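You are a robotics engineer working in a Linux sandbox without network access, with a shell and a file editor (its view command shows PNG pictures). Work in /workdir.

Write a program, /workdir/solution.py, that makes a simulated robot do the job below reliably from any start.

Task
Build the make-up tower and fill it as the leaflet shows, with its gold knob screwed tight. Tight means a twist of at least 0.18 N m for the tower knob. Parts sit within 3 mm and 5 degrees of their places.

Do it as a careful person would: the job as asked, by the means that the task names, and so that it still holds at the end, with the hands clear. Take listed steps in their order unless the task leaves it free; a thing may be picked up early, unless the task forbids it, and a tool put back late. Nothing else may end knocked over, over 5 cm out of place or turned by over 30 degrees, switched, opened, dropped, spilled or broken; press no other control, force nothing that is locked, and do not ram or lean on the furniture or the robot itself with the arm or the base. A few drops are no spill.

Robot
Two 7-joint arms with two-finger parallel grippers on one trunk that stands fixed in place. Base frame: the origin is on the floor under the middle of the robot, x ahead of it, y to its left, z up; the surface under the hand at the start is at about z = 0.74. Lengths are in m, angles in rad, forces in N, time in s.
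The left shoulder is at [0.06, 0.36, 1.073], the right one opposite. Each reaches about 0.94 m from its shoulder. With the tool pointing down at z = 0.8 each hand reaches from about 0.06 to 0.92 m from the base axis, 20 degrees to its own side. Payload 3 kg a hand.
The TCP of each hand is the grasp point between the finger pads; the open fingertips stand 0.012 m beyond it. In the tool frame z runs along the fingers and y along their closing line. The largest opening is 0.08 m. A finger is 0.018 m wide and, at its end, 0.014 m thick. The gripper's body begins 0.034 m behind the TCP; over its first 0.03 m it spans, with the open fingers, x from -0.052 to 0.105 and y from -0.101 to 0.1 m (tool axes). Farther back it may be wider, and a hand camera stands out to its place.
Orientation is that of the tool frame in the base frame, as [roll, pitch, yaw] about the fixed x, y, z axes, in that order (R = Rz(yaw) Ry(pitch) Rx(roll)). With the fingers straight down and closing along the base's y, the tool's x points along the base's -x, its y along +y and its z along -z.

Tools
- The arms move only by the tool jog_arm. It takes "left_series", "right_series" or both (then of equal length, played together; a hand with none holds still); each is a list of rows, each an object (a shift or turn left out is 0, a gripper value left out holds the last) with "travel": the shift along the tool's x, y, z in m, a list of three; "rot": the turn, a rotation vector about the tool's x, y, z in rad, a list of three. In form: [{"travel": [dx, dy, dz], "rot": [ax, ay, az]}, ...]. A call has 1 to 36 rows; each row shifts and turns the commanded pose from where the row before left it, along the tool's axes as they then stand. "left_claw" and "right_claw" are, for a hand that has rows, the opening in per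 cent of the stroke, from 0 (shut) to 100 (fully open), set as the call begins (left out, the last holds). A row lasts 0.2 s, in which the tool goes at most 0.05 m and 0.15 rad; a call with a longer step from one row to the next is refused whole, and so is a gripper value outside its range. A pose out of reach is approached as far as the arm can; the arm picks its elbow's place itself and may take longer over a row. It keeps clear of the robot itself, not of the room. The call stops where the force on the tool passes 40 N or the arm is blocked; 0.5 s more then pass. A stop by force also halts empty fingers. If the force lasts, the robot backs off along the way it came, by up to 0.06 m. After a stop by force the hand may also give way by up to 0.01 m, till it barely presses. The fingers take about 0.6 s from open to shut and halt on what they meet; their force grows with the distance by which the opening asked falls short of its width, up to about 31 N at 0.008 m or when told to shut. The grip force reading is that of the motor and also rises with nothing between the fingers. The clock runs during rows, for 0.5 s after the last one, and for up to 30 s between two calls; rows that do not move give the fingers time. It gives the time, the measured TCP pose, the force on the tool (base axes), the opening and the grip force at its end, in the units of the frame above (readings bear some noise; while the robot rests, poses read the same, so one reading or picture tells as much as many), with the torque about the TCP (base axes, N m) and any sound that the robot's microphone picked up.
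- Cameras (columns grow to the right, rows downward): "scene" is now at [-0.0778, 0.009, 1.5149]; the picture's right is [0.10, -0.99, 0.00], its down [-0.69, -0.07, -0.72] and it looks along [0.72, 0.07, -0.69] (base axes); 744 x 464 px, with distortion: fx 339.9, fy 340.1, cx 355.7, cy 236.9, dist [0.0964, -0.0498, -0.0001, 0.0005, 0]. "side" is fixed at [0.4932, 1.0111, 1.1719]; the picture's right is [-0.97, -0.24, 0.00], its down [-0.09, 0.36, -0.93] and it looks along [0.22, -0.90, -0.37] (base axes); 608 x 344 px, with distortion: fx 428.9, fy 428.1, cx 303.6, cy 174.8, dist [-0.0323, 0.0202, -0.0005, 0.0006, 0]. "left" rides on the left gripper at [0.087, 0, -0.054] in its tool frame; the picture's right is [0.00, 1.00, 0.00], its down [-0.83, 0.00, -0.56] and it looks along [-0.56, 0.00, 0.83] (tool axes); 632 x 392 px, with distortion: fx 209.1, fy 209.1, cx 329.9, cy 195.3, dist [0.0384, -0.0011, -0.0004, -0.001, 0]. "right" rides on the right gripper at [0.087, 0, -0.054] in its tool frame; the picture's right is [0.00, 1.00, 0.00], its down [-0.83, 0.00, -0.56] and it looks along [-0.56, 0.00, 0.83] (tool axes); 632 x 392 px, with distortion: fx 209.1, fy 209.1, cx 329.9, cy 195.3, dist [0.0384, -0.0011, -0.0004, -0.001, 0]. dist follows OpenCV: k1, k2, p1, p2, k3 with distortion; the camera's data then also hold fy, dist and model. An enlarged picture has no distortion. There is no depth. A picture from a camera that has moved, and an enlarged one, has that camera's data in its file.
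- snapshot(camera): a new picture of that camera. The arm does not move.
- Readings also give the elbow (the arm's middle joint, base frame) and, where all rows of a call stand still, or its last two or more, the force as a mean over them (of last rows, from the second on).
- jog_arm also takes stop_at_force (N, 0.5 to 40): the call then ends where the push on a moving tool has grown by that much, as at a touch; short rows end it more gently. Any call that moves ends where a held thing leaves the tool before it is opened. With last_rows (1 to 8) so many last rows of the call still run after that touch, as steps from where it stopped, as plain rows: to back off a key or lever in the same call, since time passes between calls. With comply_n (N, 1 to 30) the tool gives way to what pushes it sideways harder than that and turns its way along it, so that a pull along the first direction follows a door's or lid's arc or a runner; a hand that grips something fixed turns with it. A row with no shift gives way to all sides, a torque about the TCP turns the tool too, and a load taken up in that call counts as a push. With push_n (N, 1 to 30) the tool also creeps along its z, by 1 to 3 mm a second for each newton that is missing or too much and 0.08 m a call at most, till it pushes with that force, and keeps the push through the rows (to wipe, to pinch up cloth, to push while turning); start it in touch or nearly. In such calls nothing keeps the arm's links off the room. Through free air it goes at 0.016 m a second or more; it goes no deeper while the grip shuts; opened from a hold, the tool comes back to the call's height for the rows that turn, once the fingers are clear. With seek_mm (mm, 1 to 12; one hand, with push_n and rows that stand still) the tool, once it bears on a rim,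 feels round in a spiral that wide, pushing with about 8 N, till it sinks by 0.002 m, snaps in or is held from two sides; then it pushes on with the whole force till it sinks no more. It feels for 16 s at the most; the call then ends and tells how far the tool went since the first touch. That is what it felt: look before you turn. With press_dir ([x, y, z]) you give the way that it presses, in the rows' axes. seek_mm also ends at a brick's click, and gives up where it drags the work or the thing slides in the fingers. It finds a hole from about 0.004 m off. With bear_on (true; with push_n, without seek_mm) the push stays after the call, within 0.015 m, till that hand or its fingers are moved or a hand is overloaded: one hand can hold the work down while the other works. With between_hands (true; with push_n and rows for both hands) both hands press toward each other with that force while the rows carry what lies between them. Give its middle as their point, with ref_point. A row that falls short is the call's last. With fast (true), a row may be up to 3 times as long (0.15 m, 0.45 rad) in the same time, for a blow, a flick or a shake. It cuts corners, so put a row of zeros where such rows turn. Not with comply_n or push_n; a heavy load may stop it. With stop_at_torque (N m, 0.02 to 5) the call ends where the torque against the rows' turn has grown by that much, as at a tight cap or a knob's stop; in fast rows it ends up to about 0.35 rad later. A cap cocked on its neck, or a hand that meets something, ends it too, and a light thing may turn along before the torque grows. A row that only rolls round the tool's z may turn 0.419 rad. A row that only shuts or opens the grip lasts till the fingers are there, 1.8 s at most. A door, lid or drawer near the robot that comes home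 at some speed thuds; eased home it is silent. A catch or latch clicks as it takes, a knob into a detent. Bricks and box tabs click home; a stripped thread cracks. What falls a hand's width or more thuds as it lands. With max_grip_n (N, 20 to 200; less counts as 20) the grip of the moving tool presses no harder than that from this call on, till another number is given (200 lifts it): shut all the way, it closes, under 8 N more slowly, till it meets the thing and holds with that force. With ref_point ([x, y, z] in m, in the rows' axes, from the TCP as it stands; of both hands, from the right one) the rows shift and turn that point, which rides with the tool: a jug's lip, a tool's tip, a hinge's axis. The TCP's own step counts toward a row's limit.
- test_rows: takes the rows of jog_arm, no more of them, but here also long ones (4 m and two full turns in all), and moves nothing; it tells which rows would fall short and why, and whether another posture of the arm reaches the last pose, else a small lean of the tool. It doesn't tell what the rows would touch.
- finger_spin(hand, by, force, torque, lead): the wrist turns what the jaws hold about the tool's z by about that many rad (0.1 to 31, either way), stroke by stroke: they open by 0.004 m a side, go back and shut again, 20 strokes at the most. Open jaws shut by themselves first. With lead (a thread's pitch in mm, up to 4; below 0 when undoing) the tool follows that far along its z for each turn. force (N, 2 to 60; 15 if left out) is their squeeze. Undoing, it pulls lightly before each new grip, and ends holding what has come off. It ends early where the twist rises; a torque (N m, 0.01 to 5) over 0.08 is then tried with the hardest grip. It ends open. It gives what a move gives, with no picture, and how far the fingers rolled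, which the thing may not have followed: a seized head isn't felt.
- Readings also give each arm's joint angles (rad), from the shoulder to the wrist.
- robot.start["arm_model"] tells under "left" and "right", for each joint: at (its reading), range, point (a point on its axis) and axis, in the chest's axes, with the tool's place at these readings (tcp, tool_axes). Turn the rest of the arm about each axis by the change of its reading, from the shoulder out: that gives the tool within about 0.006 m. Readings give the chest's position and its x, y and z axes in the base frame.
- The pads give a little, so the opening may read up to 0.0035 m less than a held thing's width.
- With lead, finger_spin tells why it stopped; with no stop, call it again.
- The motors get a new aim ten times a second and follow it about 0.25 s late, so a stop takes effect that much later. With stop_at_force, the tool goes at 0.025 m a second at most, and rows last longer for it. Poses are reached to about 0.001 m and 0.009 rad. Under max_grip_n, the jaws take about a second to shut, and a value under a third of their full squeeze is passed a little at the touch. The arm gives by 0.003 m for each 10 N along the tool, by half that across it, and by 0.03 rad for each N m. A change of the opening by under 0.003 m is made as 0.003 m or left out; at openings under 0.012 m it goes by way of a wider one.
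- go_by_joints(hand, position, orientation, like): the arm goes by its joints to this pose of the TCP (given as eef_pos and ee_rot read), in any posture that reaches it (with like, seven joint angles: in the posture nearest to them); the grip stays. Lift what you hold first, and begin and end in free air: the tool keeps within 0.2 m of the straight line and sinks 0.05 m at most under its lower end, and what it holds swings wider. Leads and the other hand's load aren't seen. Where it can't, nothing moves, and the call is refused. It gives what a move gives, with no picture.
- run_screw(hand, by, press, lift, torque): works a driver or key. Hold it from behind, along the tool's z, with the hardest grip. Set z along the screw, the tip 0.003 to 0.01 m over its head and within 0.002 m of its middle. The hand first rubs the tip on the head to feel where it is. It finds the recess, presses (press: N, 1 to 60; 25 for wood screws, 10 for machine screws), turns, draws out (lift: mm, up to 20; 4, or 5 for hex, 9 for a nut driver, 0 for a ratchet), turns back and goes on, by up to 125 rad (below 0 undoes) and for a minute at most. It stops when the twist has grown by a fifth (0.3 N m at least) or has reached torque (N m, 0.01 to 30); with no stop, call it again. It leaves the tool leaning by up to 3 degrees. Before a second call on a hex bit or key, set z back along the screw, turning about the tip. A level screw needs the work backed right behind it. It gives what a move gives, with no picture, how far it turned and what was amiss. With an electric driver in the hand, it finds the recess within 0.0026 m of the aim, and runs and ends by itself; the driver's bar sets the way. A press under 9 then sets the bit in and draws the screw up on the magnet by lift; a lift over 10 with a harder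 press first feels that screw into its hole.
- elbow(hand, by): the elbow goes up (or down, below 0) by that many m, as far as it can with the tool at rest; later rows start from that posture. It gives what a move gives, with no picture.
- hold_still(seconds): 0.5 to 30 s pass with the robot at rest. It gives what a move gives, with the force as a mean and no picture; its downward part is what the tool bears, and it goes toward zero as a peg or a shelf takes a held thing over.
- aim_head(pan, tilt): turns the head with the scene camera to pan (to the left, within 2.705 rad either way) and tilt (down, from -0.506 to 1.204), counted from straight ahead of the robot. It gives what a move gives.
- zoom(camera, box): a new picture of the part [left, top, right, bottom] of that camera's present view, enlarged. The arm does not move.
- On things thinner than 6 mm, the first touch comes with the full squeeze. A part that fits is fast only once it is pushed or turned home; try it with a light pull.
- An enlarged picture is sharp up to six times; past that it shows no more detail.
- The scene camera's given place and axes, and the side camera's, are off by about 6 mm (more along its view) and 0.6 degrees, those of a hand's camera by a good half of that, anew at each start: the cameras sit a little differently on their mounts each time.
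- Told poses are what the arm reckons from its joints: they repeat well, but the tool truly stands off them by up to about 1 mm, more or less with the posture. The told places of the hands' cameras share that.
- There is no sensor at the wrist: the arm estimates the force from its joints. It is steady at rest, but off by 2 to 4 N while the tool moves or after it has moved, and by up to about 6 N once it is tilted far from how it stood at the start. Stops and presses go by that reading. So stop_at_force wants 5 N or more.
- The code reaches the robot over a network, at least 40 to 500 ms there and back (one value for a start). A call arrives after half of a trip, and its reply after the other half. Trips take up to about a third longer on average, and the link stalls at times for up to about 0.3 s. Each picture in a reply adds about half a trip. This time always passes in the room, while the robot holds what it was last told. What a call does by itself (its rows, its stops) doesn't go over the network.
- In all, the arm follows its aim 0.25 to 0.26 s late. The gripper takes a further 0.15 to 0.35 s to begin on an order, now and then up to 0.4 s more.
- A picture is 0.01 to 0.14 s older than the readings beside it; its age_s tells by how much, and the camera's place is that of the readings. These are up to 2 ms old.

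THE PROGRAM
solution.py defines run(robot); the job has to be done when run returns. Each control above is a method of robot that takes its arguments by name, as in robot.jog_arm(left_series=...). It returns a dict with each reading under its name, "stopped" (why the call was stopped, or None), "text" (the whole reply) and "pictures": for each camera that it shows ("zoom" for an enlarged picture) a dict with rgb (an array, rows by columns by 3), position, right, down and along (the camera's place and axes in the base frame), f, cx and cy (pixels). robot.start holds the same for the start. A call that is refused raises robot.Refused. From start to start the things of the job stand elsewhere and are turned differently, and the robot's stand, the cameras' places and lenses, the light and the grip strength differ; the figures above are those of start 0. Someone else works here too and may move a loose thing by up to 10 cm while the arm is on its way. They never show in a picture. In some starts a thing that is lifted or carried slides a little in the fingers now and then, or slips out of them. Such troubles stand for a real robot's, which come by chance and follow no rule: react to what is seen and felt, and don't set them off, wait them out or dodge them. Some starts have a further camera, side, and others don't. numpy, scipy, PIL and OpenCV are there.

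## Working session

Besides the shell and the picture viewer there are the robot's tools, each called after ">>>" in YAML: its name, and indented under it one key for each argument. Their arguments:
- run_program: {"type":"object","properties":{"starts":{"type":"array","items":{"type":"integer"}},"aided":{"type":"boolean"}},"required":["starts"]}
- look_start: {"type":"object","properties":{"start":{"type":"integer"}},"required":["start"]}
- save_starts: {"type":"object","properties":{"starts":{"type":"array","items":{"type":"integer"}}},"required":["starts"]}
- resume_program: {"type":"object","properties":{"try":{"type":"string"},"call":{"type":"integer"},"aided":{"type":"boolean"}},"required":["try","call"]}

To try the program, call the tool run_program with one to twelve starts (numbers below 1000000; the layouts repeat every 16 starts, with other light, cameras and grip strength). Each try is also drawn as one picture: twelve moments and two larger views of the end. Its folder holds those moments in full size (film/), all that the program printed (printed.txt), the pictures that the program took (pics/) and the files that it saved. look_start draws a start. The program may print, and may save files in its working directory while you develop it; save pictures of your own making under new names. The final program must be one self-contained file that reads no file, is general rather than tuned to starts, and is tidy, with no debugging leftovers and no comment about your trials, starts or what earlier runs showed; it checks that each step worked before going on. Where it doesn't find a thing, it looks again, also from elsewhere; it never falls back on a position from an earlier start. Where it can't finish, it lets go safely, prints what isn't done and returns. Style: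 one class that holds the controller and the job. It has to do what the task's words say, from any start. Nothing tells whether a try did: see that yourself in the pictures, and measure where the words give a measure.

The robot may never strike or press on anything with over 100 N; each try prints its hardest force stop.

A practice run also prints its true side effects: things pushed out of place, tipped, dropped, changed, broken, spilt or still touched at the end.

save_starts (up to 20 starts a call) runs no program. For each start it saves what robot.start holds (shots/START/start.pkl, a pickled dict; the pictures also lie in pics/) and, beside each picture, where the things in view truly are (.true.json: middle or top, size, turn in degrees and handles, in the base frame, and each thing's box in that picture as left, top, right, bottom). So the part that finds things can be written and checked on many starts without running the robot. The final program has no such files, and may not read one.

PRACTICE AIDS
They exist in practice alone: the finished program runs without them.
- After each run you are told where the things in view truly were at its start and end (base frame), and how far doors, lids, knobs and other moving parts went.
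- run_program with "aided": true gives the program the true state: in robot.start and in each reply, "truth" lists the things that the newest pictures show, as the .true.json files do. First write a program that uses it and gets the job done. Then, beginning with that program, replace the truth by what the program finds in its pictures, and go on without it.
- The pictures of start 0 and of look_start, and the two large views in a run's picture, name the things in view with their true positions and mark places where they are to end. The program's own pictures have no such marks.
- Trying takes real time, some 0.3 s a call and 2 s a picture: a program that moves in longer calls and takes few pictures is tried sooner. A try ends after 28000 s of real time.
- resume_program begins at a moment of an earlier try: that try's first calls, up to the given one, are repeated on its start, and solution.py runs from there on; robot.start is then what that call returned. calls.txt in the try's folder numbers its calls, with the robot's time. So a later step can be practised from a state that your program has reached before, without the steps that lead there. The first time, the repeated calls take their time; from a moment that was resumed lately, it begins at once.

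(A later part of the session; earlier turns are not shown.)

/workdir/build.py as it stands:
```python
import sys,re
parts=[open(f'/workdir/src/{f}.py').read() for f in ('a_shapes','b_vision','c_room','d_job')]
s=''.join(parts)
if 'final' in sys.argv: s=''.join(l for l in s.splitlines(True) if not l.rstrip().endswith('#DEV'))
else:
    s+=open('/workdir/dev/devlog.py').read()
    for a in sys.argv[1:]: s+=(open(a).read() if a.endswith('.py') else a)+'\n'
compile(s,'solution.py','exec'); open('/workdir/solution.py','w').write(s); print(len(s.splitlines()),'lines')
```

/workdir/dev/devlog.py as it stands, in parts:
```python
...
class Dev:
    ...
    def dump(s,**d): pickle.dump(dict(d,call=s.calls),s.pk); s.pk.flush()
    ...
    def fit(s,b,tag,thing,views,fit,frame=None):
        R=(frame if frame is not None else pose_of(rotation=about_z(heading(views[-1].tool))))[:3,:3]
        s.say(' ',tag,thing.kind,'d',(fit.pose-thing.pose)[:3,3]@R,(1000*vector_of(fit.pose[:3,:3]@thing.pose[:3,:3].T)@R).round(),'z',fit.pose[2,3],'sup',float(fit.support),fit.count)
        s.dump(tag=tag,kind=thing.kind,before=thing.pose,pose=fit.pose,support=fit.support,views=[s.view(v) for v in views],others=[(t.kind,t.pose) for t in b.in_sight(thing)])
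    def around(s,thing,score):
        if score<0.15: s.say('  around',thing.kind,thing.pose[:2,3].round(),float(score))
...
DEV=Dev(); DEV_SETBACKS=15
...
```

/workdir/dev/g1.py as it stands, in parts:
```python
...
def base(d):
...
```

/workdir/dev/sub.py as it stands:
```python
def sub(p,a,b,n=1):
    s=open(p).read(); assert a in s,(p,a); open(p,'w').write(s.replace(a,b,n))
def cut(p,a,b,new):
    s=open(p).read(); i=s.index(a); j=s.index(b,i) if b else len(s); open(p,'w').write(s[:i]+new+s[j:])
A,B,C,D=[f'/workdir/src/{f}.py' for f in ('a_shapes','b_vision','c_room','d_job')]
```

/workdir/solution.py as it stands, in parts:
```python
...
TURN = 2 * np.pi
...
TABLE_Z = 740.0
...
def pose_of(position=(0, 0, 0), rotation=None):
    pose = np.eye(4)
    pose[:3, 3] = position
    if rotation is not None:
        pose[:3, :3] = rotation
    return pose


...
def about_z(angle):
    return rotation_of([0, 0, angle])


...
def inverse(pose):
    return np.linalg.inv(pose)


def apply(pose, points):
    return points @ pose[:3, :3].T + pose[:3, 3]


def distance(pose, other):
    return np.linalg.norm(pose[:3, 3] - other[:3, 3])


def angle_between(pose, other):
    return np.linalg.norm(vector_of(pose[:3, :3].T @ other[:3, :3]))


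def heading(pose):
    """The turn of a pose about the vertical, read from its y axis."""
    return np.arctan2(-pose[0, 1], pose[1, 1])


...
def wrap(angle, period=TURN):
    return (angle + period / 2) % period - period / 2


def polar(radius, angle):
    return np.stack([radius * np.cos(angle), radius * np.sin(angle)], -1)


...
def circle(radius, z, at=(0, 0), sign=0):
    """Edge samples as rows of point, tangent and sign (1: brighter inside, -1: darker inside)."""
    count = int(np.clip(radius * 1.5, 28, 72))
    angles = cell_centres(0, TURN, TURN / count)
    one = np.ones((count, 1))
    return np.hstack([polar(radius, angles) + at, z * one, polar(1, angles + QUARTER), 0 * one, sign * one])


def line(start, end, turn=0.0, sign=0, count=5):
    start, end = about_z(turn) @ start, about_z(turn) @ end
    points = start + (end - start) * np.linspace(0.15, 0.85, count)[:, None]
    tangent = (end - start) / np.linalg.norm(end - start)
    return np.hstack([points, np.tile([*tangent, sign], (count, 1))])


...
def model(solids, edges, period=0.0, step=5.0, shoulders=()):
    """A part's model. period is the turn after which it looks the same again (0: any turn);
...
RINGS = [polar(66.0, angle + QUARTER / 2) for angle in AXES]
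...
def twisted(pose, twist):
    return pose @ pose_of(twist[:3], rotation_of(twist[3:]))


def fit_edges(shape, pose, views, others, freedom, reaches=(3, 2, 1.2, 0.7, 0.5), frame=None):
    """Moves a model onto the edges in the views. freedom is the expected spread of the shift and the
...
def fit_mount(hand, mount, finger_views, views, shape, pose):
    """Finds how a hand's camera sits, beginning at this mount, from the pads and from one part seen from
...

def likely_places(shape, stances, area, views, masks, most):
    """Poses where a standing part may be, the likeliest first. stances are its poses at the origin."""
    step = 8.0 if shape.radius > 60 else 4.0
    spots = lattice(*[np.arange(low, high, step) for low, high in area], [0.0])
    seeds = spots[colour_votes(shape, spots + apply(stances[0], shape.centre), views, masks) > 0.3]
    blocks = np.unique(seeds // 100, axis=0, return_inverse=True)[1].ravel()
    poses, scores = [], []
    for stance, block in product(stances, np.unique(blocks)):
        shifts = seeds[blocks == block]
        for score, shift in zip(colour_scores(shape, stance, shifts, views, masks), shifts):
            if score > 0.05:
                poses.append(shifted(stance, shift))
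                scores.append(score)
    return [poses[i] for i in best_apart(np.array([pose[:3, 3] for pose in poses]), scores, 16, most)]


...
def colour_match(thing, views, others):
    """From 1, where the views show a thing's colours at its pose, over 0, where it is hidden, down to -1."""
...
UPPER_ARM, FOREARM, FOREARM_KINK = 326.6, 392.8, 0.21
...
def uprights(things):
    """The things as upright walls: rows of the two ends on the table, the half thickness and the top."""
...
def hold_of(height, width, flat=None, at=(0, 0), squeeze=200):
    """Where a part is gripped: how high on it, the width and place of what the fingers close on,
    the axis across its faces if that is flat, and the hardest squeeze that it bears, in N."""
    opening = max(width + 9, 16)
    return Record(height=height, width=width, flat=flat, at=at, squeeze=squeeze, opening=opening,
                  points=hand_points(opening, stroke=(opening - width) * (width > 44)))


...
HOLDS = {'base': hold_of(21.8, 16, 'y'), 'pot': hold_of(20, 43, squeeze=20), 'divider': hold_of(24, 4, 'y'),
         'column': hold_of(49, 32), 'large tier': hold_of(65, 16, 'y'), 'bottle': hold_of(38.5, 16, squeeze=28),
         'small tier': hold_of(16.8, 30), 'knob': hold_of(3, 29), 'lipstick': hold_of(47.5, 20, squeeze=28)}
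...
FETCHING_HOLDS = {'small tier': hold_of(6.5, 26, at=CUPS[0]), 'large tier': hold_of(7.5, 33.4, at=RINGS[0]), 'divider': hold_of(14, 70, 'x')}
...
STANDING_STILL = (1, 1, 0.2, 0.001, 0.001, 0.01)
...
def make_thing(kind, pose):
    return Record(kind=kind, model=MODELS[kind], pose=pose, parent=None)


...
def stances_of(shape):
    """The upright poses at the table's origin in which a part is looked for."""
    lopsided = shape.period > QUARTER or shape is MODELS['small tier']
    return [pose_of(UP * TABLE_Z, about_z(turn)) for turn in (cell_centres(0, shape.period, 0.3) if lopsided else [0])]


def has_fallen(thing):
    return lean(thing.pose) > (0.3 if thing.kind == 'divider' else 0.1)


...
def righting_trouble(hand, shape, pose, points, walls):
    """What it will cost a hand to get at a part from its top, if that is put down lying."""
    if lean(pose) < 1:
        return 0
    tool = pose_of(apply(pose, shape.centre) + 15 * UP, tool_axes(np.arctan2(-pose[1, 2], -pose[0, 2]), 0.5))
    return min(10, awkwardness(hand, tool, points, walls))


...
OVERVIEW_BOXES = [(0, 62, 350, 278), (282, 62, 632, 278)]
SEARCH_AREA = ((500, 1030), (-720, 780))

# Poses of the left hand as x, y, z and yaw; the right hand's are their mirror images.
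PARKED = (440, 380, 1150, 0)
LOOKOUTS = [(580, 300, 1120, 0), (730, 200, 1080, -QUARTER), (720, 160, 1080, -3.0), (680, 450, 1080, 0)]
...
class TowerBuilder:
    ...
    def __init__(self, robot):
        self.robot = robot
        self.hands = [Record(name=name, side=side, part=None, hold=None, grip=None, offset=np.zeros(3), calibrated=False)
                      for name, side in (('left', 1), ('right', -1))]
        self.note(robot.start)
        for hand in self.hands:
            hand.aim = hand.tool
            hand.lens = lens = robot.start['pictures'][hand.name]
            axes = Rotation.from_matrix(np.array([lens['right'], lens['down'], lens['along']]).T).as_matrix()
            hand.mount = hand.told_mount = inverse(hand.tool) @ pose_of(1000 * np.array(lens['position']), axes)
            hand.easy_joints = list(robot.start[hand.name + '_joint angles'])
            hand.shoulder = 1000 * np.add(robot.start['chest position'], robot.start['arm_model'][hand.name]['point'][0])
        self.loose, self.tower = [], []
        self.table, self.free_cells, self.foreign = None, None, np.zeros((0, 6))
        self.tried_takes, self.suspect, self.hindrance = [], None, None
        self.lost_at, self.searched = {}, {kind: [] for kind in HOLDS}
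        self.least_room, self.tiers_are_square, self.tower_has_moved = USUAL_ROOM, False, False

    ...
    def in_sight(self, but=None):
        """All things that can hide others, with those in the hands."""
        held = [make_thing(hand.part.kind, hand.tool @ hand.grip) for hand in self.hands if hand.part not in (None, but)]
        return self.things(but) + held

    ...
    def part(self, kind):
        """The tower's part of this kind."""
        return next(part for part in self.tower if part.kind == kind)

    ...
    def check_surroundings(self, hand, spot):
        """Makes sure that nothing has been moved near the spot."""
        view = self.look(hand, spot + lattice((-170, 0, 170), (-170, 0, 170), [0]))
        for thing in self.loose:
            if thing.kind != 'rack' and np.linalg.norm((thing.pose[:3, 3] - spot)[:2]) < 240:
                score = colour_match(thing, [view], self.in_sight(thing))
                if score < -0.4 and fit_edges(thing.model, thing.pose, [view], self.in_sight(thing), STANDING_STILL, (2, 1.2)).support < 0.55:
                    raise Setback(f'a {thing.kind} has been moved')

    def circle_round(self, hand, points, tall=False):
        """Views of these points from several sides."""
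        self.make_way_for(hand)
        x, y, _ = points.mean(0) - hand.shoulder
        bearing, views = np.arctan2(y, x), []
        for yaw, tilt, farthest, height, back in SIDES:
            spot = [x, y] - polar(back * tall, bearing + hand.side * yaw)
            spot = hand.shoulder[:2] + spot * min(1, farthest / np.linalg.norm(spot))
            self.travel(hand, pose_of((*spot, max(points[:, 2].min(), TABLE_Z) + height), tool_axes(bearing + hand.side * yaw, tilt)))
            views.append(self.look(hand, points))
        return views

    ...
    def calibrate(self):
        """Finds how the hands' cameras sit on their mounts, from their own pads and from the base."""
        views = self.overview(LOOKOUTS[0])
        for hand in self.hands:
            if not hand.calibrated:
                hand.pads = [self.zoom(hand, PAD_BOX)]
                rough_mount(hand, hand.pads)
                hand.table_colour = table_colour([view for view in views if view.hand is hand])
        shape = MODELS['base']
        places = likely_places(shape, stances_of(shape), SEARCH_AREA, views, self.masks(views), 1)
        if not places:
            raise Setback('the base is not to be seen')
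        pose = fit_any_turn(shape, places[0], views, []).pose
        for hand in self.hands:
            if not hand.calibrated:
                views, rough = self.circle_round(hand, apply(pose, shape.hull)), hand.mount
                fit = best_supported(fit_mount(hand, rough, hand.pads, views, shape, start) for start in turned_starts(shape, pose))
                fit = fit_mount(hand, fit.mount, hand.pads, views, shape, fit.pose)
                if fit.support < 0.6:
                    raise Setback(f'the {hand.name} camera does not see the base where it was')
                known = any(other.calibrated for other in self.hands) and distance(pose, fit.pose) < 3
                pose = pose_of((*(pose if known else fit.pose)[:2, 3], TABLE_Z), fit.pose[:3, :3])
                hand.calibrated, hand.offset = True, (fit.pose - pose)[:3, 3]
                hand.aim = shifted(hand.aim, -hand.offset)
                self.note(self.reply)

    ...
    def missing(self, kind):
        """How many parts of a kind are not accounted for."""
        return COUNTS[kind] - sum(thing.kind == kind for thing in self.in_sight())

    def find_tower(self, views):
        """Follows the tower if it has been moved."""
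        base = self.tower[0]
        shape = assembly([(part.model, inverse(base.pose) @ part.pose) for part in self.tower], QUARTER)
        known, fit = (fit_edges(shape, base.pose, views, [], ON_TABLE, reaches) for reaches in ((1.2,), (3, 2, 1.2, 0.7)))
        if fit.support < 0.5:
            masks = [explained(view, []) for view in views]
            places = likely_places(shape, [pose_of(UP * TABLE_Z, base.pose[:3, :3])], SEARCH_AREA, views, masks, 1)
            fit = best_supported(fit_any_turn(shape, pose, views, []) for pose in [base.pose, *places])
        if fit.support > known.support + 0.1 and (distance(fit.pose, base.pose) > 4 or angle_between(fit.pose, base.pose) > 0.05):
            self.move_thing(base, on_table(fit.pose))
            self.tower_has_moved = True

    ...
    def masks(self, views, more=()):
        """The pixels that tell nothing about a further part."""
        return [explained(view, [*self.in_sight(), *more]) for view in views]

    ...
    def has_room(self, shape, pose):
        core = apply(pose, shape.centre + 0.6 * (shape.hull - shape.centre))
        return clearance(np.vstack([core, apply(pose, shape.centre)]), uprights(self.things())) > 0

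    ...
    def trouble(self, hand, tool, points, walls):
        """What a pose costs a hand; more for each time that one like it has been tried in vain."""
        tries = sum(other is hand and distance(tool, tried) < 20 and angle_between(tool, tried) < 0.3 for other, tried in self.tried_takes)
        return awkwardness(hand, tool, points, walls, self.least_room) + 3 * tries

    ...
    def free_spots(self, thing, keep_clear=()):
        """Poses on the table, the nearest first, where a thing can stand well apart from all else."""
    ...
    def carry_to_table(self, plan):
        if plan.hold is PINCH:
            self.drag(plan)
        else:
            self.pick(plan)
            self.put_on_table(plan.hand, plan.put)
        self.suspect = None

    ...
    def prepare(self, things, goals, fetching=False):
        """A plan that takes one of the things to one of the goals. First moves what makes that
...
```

```bash
cd /workdir && for f in src/*.py; do awk -v f=$f 'length>125 && $0 !~ /#DEV/ {print substr(f,5,1)FNR": "$0}' $f; done
```

```text
a273:         [circle(13.5, 1), circle(13.5, 11), circle(13.5, 28), circle(13.5, 32), circle(8, 38), circle(8, 52), circle(6, 54)]),
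a303:     edges = [np.c_[apply(pose, shape.edges[:, :3]), shape.edges[:, 3:6] @ pose[:3, :3].T, shape.edges[:, 6]] for shape, pose in parts]
b316:     solids = [(apply(thing.pose, corners(solid))[:, 2], solid, thing.pose) for thing in things for solid in thing.model.solids]
b419:     rough = best_supported(fit_edges(shape, start, views, others, ON_TABLE, (8, 2, 1.2)) for start in turned_starts(shape, pose))
b442:     return [about_z(yaw) @ rotation_of([0, angle, 0]) @ about_z(spin) for angle in (leans if shape.radius < 40 else leans[:2])
b455:     return lambda at: full[np.clip((at - spot + reach) / step + 0.5, 0, len(axis) - 1).astype(int) @ [len(axis) ** 2, len(axis), 1]]
b469:     hops = [twisted(middle, sign * twist) @ inverse(middle) for sign in (-1, 1) for twist in np.diag([6, 6, 6, 0.2, 0.2, 0.2])]
c50:     slope = np.arcsin(-z / span) + np.arccos(min(1, (span ** 2 + FOREARM ** 2 - UPPER_ARM ** 2) / (2 * FOREARM * span))) + FOREARM_KINK
c95:                for side in (-1, 1) for width, depth, zs in ((9, 14, (-8, 12)), (10.5, 21, (-20, -8)), (10.5, 27, (-34, -20)))]
c116:                 rim = apply(thing.pose, np.c_[polar((solid.radius + solid.hole) / 2, np.linspace(0, TURN, 21)), np.full(21, solid.z1)])
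c195:             arch[first:last + 1] = np.maximum(arch[first:last + 1], np.linspace(heights[first], heights[last], last - first + 1))
c246: FETCHING_HOLDS = {'small tier': hold_of(6.5, 26, at=CUPS[0]), 'large tier': hold_of(7.5, 33.4, at=RINGS[0]), 'divider': hold_of(14, 70, 'x')}
c251:     'divider': [*[hold_of(height, 70, 'x') for height in (8, 14, 20, 26, 32)], hold_of(10, 4, 'y'), hold_of(35, 4, 'y'), hold_of(22.7, 45.4, 'z')],
c254:     'bottle': [hold_of(height, width, squeeze=28) for height, width in ((10, 27), (22, 27), (32, 27), (48, 16))] + [hold_of(27, 54, 'z', squeeze=28)],
c326:     grips = [pose_of((*hold.at, height), tool_axes(yaw + QUARTER * (hold.flat == 'x'), tilt)) for yaw in np.arange(0, span - 0.01, TURN / 24)]
c349:     holds = [(HOLDS[thing.kind], 0)] + [(hold, 6) for kind, hold in FETCHING_HOLDS.items() if fetching and kind == thing.kind]
c400:             yield cost + 4 * tilt ** 2, [spot @ stance for spot in spots for stance in stances if cost < LYING_COST or stance[0, 2] < 0.2]
c414:     for height, yaw, tilt in product(np.linspace(5, shape.height - 5, 7), np.arange(0, TURN, TURN / 24), np.arange(-0.9, 0.91, 0.15)):
d83:             if hand.part and (hand.gap < hand.hold.width - 4.5 or hand.gap < 1.5 or 'left the tool' in (self.reply['stopped'] or '')):
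d226:         fit = best_supported(fit_edges(thing.model, start, views, self.in_sight(thing), freedom, reaches) for start in starts)
d246:                 if score < -0.4 and fit_edges(thing.model, thing.pose, [view], self.in_sight(thing), STANDING_STILL, (2, 1.2)).support < 0.55:
d257:             self.travel(hand, pose_of((*spot, max(points[:, 2].min(), TABLE_Z) + height), tool_axes(bearing + hand.side * yaw, tilt)))
d285:                 fit = best_supported(fit_mount(hand, rough, hand.pads, views, shape, start) for start in turned_starts(shape, pose))
d314:             if self.missing(thing.kind) and self.has_room(thing.model, thing.pose) and colour_match(thing, views, self.in_sight()) > -0.3:
d356:         if fit.support > known.support + 0.1 and (distance(fit.pose, base.pose) > 4 or angle_between(fit.pose, base.pose) > 0.05):
d365:             self.loose += [thing for thing in known if has_fallen(thing) and colour_match(thing, views, self.in_sight()) > 0.3]
d369:                 places = likely_places(shape, stances_of(shape), SEARCH_AREA, views, self.masks(views), self.missing(kind) + 3)
d439:         return [make_thing('divider', rack.pose @ pose_of(place)) for rack in self.loose if rack.kind == 'rack' for place in RACK_PLACES]
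d450:                 fits = [fit_edges(shape, slot.pose @ stance, views, others, IN_SLOT, (2, 1.2, 0.7), slot.pose) for stance in SLOT_STANCES]
d480:             puts = [self.trouble(hand, pose @ option.grip, points, walls) + righting_trouble(hand, thing.model, pose, points, walls)
d490:         tries = sum(other is hand and distance(tool, tried) < 20 and angle_between(tool, tried) < 0.3 for other, tried in self.tried_takes)
d505:         costs = np.linalg.norm(spots - thing.pose[:3, 3], axis=1) + 5 * np.maximum(0, margin - gaps) + 5 * np.maximum(0, farness - 740)
d606:             points = np.vstack([points, edges[np.linalg.norm((edges - goal[:3, 3])[:, :2], axis=1) < hand.part.model.radius + 45]])
d702:         return np.array([wrap(heading(part.pose) - heading(self.tower[0].pose), QUARTER) for part in self.tower if 'tier' in part.kind])
d803:             self.carry_to_table(self.prepare([thing], self.free_spots(thing, [uprights([make_thing('base', place)])]), fetching=True))
d815:         return [place for place in places if not any(part.kind == step.kind and distance(part.pose, place) < 20 for part in self.tower)]
d827:             on_tower = [thing for thing in standing if distance(thing.pose, self.tower[0].pose) < 200 and thing.pose[2, 3] > TABLE_Z + 10]
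```

```bash
cd /workdir && python build.py final && cp solution.py /tmp/before.py && cat > /tmp/e.py <<'EOF'
import sys; sys.path.insert(0,'/workdir/dev')
from sub import *
def br(p,a,ind):
    """a contains one '§' where the line is broken; ind is the text after whose start (in that line) the rest is aligned, or an int"""
    s=open(p).read(); flat=a.replace('§',' '); assert s.count(flat)==1,(s.count(flat),a)
    i=s.index(flat); ls=s.rfind('\n',0,i)+1; line=s[ls:s.index('\n',i)]
    col=ind if isinstance(ind,int) else line.index(ind)
    open(p,'w').write(s.replace(flat,a.replace('§','\n'+' '*col)))
br(A,"circle(13.5, 32),§circle(8, 38)","circle(13.5, 1),")
br(A,"shape.edges[:, 6]]§for shape, pose in parts]","np.c_[apply")
br(B,"solid, thing.pose)§for thing in things for solid","(apply(thing.pose, corners")
br(B,"ON_TABLE, (8, 2, 1.2))§for start in","fit_edges(shape")
br(B,"about_z(spin)§for angle in","about_z(yaw)")
br(B,"@ inverse(middle)§for sign in","twisted(middle")
br(C,"for side in (-1, 1)§for width, depth, zs","for side in (-1, 1)")
br(C,"at=RINGS[0]),§'divider': hold_of(14","'small tier': hold_of(6.5")
br(C,"for height in (8, 14, 20, 26, 32)],§hold_of(10, 4","*[hold_of(height, 70")
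br(C,"== 'x'), tilt))§for yaw in","pose_of((*hold.at")
br(C,"for spot in spots for stance in stances§if cost <","spot @ stance")
br(C,"np.arange(0, TURN, TURN / 24),§np.arange(-0.9","np.linspace(5")
br(D,"freedom, reaches)§for start in starts)","fit_edges(thing.model, start")
br(D,"views, shape, start)§for start in turned","fit_mount(hand, rough")
br(D,"for thing in known§if has_fallen(thing) and colour","thing for thing in known")
br(D,"@ pose_of(place))§for rack in self.loose","make_thing('divider', rack")
br(D,"(2, 1.2, 0.7), slot.pose)§for stance in","fit_edges(shape, slot")
br(D,"< 0.3§for other, tried in","other is hand")
br(D,"QUARTER)§for part in self.tower if 'tier'","wrap(heading(part")
br(D,"for place in places§if not any(part.kind","place for place in places")
br(D,"for thing in standing§if distance(thing.pose, self","thing for thing in standing")
EOF
python /tmp/e.py && python build.py final && python - <<'EOF'
import ast
print(ast.dump(ast.parse(open('/tmp/before.py').read()))==ast.dump(ast.parse(open('/workdir/solution.py').read())))
EOF
cat > /tmp/e.py <<'EOF'
import sys; sys.path.insert(0,'/workdir/dev')
from sub import *
sub(B,"""    return lambda at: full[np.clip((at - spot + reach) / step + 0.5, 0, len(axis) - 1).astype(int) @ [len(axis) ** 2, len(axis), 1]]
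""","""    strides = [len(axis) ** 2, len(axis), 1]
    return lambda at: full[np.clip((at - spot + reach) / step + 0.5, 0, len(axis) - 1).astype(int) @ strides]
""")
sub(C,"""    slope = np.arcsin(-z / span) + np.arccos(min(1, (span ** 2 + FOREARM ** 2 - UPPER_ARM ** 2) / (2 * FOREARM * span))) + FOREARM_KINK
""","""    at_wrist = np.arccos(min(1, (span ** 2 + FOREARM ** 2 - UPPER_ARM ** 2) / (2 * FOREARM * span)))
    slope = np.arcsin(-z / span) + at_wrist + FOREARM_KINK
""")
sub(C,"""                rim = apply(thing.pose, np.c_[polar((solid.radius + solid.hole) / 2, np.linspace(0, TURN, 21)), np.full(21, solid.z1)])
""","""                ring = polar((solid.radius + solid.hole) / 2, np.linspace(0, TURN, 21))
                rim = apply(thing.pose, np.c_[ring, np.full(len(ring), solid.z1)])
""")
sub(C,"""            arch[first:last + 1] = np.maximum(arch[first:last + 1], np.linspace(heights[first], heights[last], last - first + 1))
""","""            chord = np.linspace(heights[first], heights[last], last - first + 1)
            arch[first:last + 1] = np.maximum(arch[first:last + 1], chord)
""")
sub(C,"""    'bottle': [hold_of(height, width, squeeze=28) for height, width in ((10, 27), (22, 27), (32, 27), (48, 16))] + [hold_of(27, 54, 'z', squeeze=28)],
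""","""    'bottle': [*[hold_of(height, width, squeeze=28) for height, width in ((10, 27), (22, 27), (32, 27), (48, 16))],
               hold_of(27, 54, 'z', squeeze=28)],
""")
sub(C,"""    holds = [(HOLDS[thing.kind], 0)] + [(hold, 6) for kind, hold in FETCHING_HOLDS.items() if fetching and kind == thing.kind]
""","""    holds = [(HOLDS[thing.kind], 0)]
    if fetching and thing.kind in FETCHING_HOLDS:
        holds.append((FETCHING_HOLDS[thing.kind], 6))
""")
sub(D,"""        for hand in self.hands:
            if hand.part and (hand.gap < hand.hold.width - 4.5 or hand.gap < 1.5 or 'left the tool' in (self.reply['stopped'] or '')):
""","""        told_lost = 'left the tool' in (self.reply['stopped'] or '')
        for hand in self.hands:
            if hand.part and (told_lost or hand.gap < max(hand.hold.width - 4.5, 1.5)):
""")
sub(D,"""                score = colour_match(thing, [view], self.in_sight(thing))
                DEV.around(thing, score)  #DEV
                if score < -0.4 and fit_edges(thing.model, thing.pose, [view], self.in_sight(thing), STANDING_STILL, (2, 1.2)).support < 0.55:
""","""                others = self.in_sight(thing)
                DEV.around(thing, colour_match(thing, [view], others))  #DEV
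                if (colour_match(thing, [view], others) < -0.4
                        and fit_edges(thing.model, thing.pose, [view], others, STANDING_STILL, (2, 1.2)).support < 0.55):
""")
sub(D,"""        bearing, views = np.arctan2(y, x), []
""","""        bearing, foot, views = np.arctan2(y, x), max(points[:, 2].min(), TABLE_Z), []
""")
sub(D,"pose_of((*spot, max(points[:, 2].min(), TABLE_Z) + height), tool_axes","pose_of((*spot, foot + height), tool_axes")
sub(D,"""            if self.missing(thing.kind) and self.has_room(thing.model, thing.pose) and colour_match(thing, views, self.in_sight()) > -0.3:
""","""            if (self.missing(thing.kind) and self.has_room(thing.model, thing.pose)
                    and colour_match(thing, views, self.in_sight()) > -0.3):
""")
sub(D,"""        if fit.support > known.support + 0.1 and (distance(fit.pose, base.pose) > 4 or angle_between(fit.pose, base.pose) > 0.05):
""","""        elsewhere = distance(fit.pose, base.pose) > 4 or angle_between(fit.pose, base.pose) > 0.05
        if elsewhere and fit.support > known.support + 0.1:
""")
sub(D,"""                places = likely_places(shape, stances_of(shape), SEARCH_AREA, views, self.masks(views), self.missing(kind) + 3)
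""","""                places = likely_places(shape, stances_of(shape), views, self.masks(views), self.missing(kind) + 3)
""")
sub(D,"likely_places(shape, stances_of(shape), SEARCH_AREA, views, self.masks(views), 1)","likely_places(shape, stances_of(shape), views, self.masks(views), 1)")
sub(D,"base.pose[:3, :3])], SEARCH_AREA, views, masks, 1)","base.pose[:3, :3])], views, masks, 1)")
sub(D,"SEARCH_AREA = ((500, 1030), (-720, 780))\n","")
sub(B,"def likely_places(shape, stances, area, views, masks, most):","SEARCH_AREA = ((500, 1030), (-720, 780))\n\n\ndef likely_places(shape, stances, views, masks, most):")
sub(B,"for low, high in area], [0.0])","for low, high in SEARCH_AREA], [0.0])")
sub(D,"""            puts = [self.trouble(hand, pose @ option.grip, points, walls) + righting_trouble(hand, thing.model, pose, points, walls)
                    for pose in option.puts]
""","""            puts = [self.trouble(hand, pose @ option.grip, points, walls)
                    + righting_trouble(hand, thing.model, pose, points, walls) for pose in option.puts]
""")
sub(D,"""        costs = np.linalg.norm(spots - thing.pose[:3, 3], axis=1) + 5 * np.maximum(0, margin - gaps) + 5 * np.maximum(0, farness - 740)
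""","""        shortfall = np.maximum(0, margin - gaps) + np.maximum(0, farness - 740)
        costs = np.linalg.norm(spots - thing.pose[:3, 3], axis=1) + 5 * shortfall
""")
sub(D,"""            points = np.vstack([points, edges[np.linalg.norm((edges - goal[:3, 3])[:, :2], axis=1) < hand.part.model.radius + 45]])
""","""            near = np.linalg.norm((edges - goal[:3, 3])[:, :2], axis=1) < hand.part.model.radius + 45
            points = np.vstack([points, edges[near]])
""")
sub(D,"""            self.carry_to_table(self.prepare([thing], self.free_spots(thing, [uprights([make_thing('base', place)])]), fetching=True))
""","""            spots = self.free_spots(thing, [uprights([make_thing('base', place)])])
            self.carry_to_table(self.prepare([thing], spots, fetching=True))
""")
EOF
python /tmp/e.py && python build.py final && awk 'length>125{print FNR": "$0}' solution.py; grep -n "likely_places\|SEARCH_AREA" solution.py; grep -ln "likely_places" dev/*
```

```text
2176 lines
2197 lines
True
2213 lines
704:SEARCH_AREA = ((500, 1030), (-720, 780))
707:def likely_places(shape, stances, views, masks, most):
710:    spots = lattice(*[np.arange(low, high, step) for low, high in SEARCH_AREA], [0.0])
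1588:        places = likely_places(shape, stances_of(shape), views, self.masks(views), 1)
1662:            places = likely_places(shape, [pose_of(UP * TABLE_Z, base.pose[:3, :3])], views, masks, 1)
1679:                places = likely_places(shape, stances_of(shape), views, self.masks(views), self.missing(kind) + 3)
dev/t4.py
dev/t40.py
dev/t44.py
```

```bash
cd /workdir && cat > dev/undef.py <<'EOF'
import symtable,builtins,sys
src=open('/workdir/solution.py').read(); top=symtable.symtable(src,'s','exec')
defined={s.get_name() for s in top.get_symbols() if s.is_assigned() or s.is_imported() or s.is_namespace()}
def walk(t):
    for s in t.get_symbols():
        if s.is_global() and s.is_referenced() and s.get_name() not in defined and not hasattr(builtins,s.get_name()): print('UNDEF',t.get_name(),s.get_name())
        if t.get_type()=='function' and s.is_local() and not s.is_referenced() and not s.is_free() and s.get_name()[0] not in '_.' and not any(s.get_name() in [x.get_name() for x in c.get_symbols()] for c in t.get_children()): print('UNUSED',t.get_name(),s.get_name())
    for c in t.get_children(): walk(c)
walk(top)
EOF
python dev/undef.py; python build.py; df -h /workdir | tail -1
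```

```text
UNUSED rectangle turn
UNUSED rectangle sign
UNUSED rectangle counts
UNUSED rectangle corners
UNUSED corners angles
UNUSED model step
UNUSED hand_solids half
UNUSED in_front spread
UNUSED table_colour spots
UNUSED likely_places step
UNUSED likely_spots weights
UNUSED turned_starts pose
UNUSED attitudes_of spins
UNUSED lambda pose
UNUSED fit_any_attitude refined
UNUSED between tipping
UNUSED paced hand
UNUSED paced row_shift
UNUSED box_points step
UNUSED hand_points gap
UNUSED hand_points stroke
UNUSED way_over points
UNUSED way_over walls
UNUSED way_over floor
UNUSED grips_of height
UNUSED grips_of walls
UNUSED grips_of points
UNUSED standing_options takes
UNUSED standing_options puts
UNUSED closing_lines across
UNUSED settings_down upright
UNUSED settings_down stances
UNUSED fallen_options spots
UNUSED things but
UNUSED distances_from_shoulders spots
UNUSED survey suspect
UNUSED survey trusted
UNUSED rack_as_left dividers
UNUSED genexpr kind
UNUSED masks self
UNUSED masks more
UNUSED adopt_racked others
UNUSED plan ignored
UNUSED plan points
UNUSED side_views tool
UNUSED put_down walls
UNUSED open_places self
2293 lines
/dev/vda        252G  2.3G   79G   3% /
```

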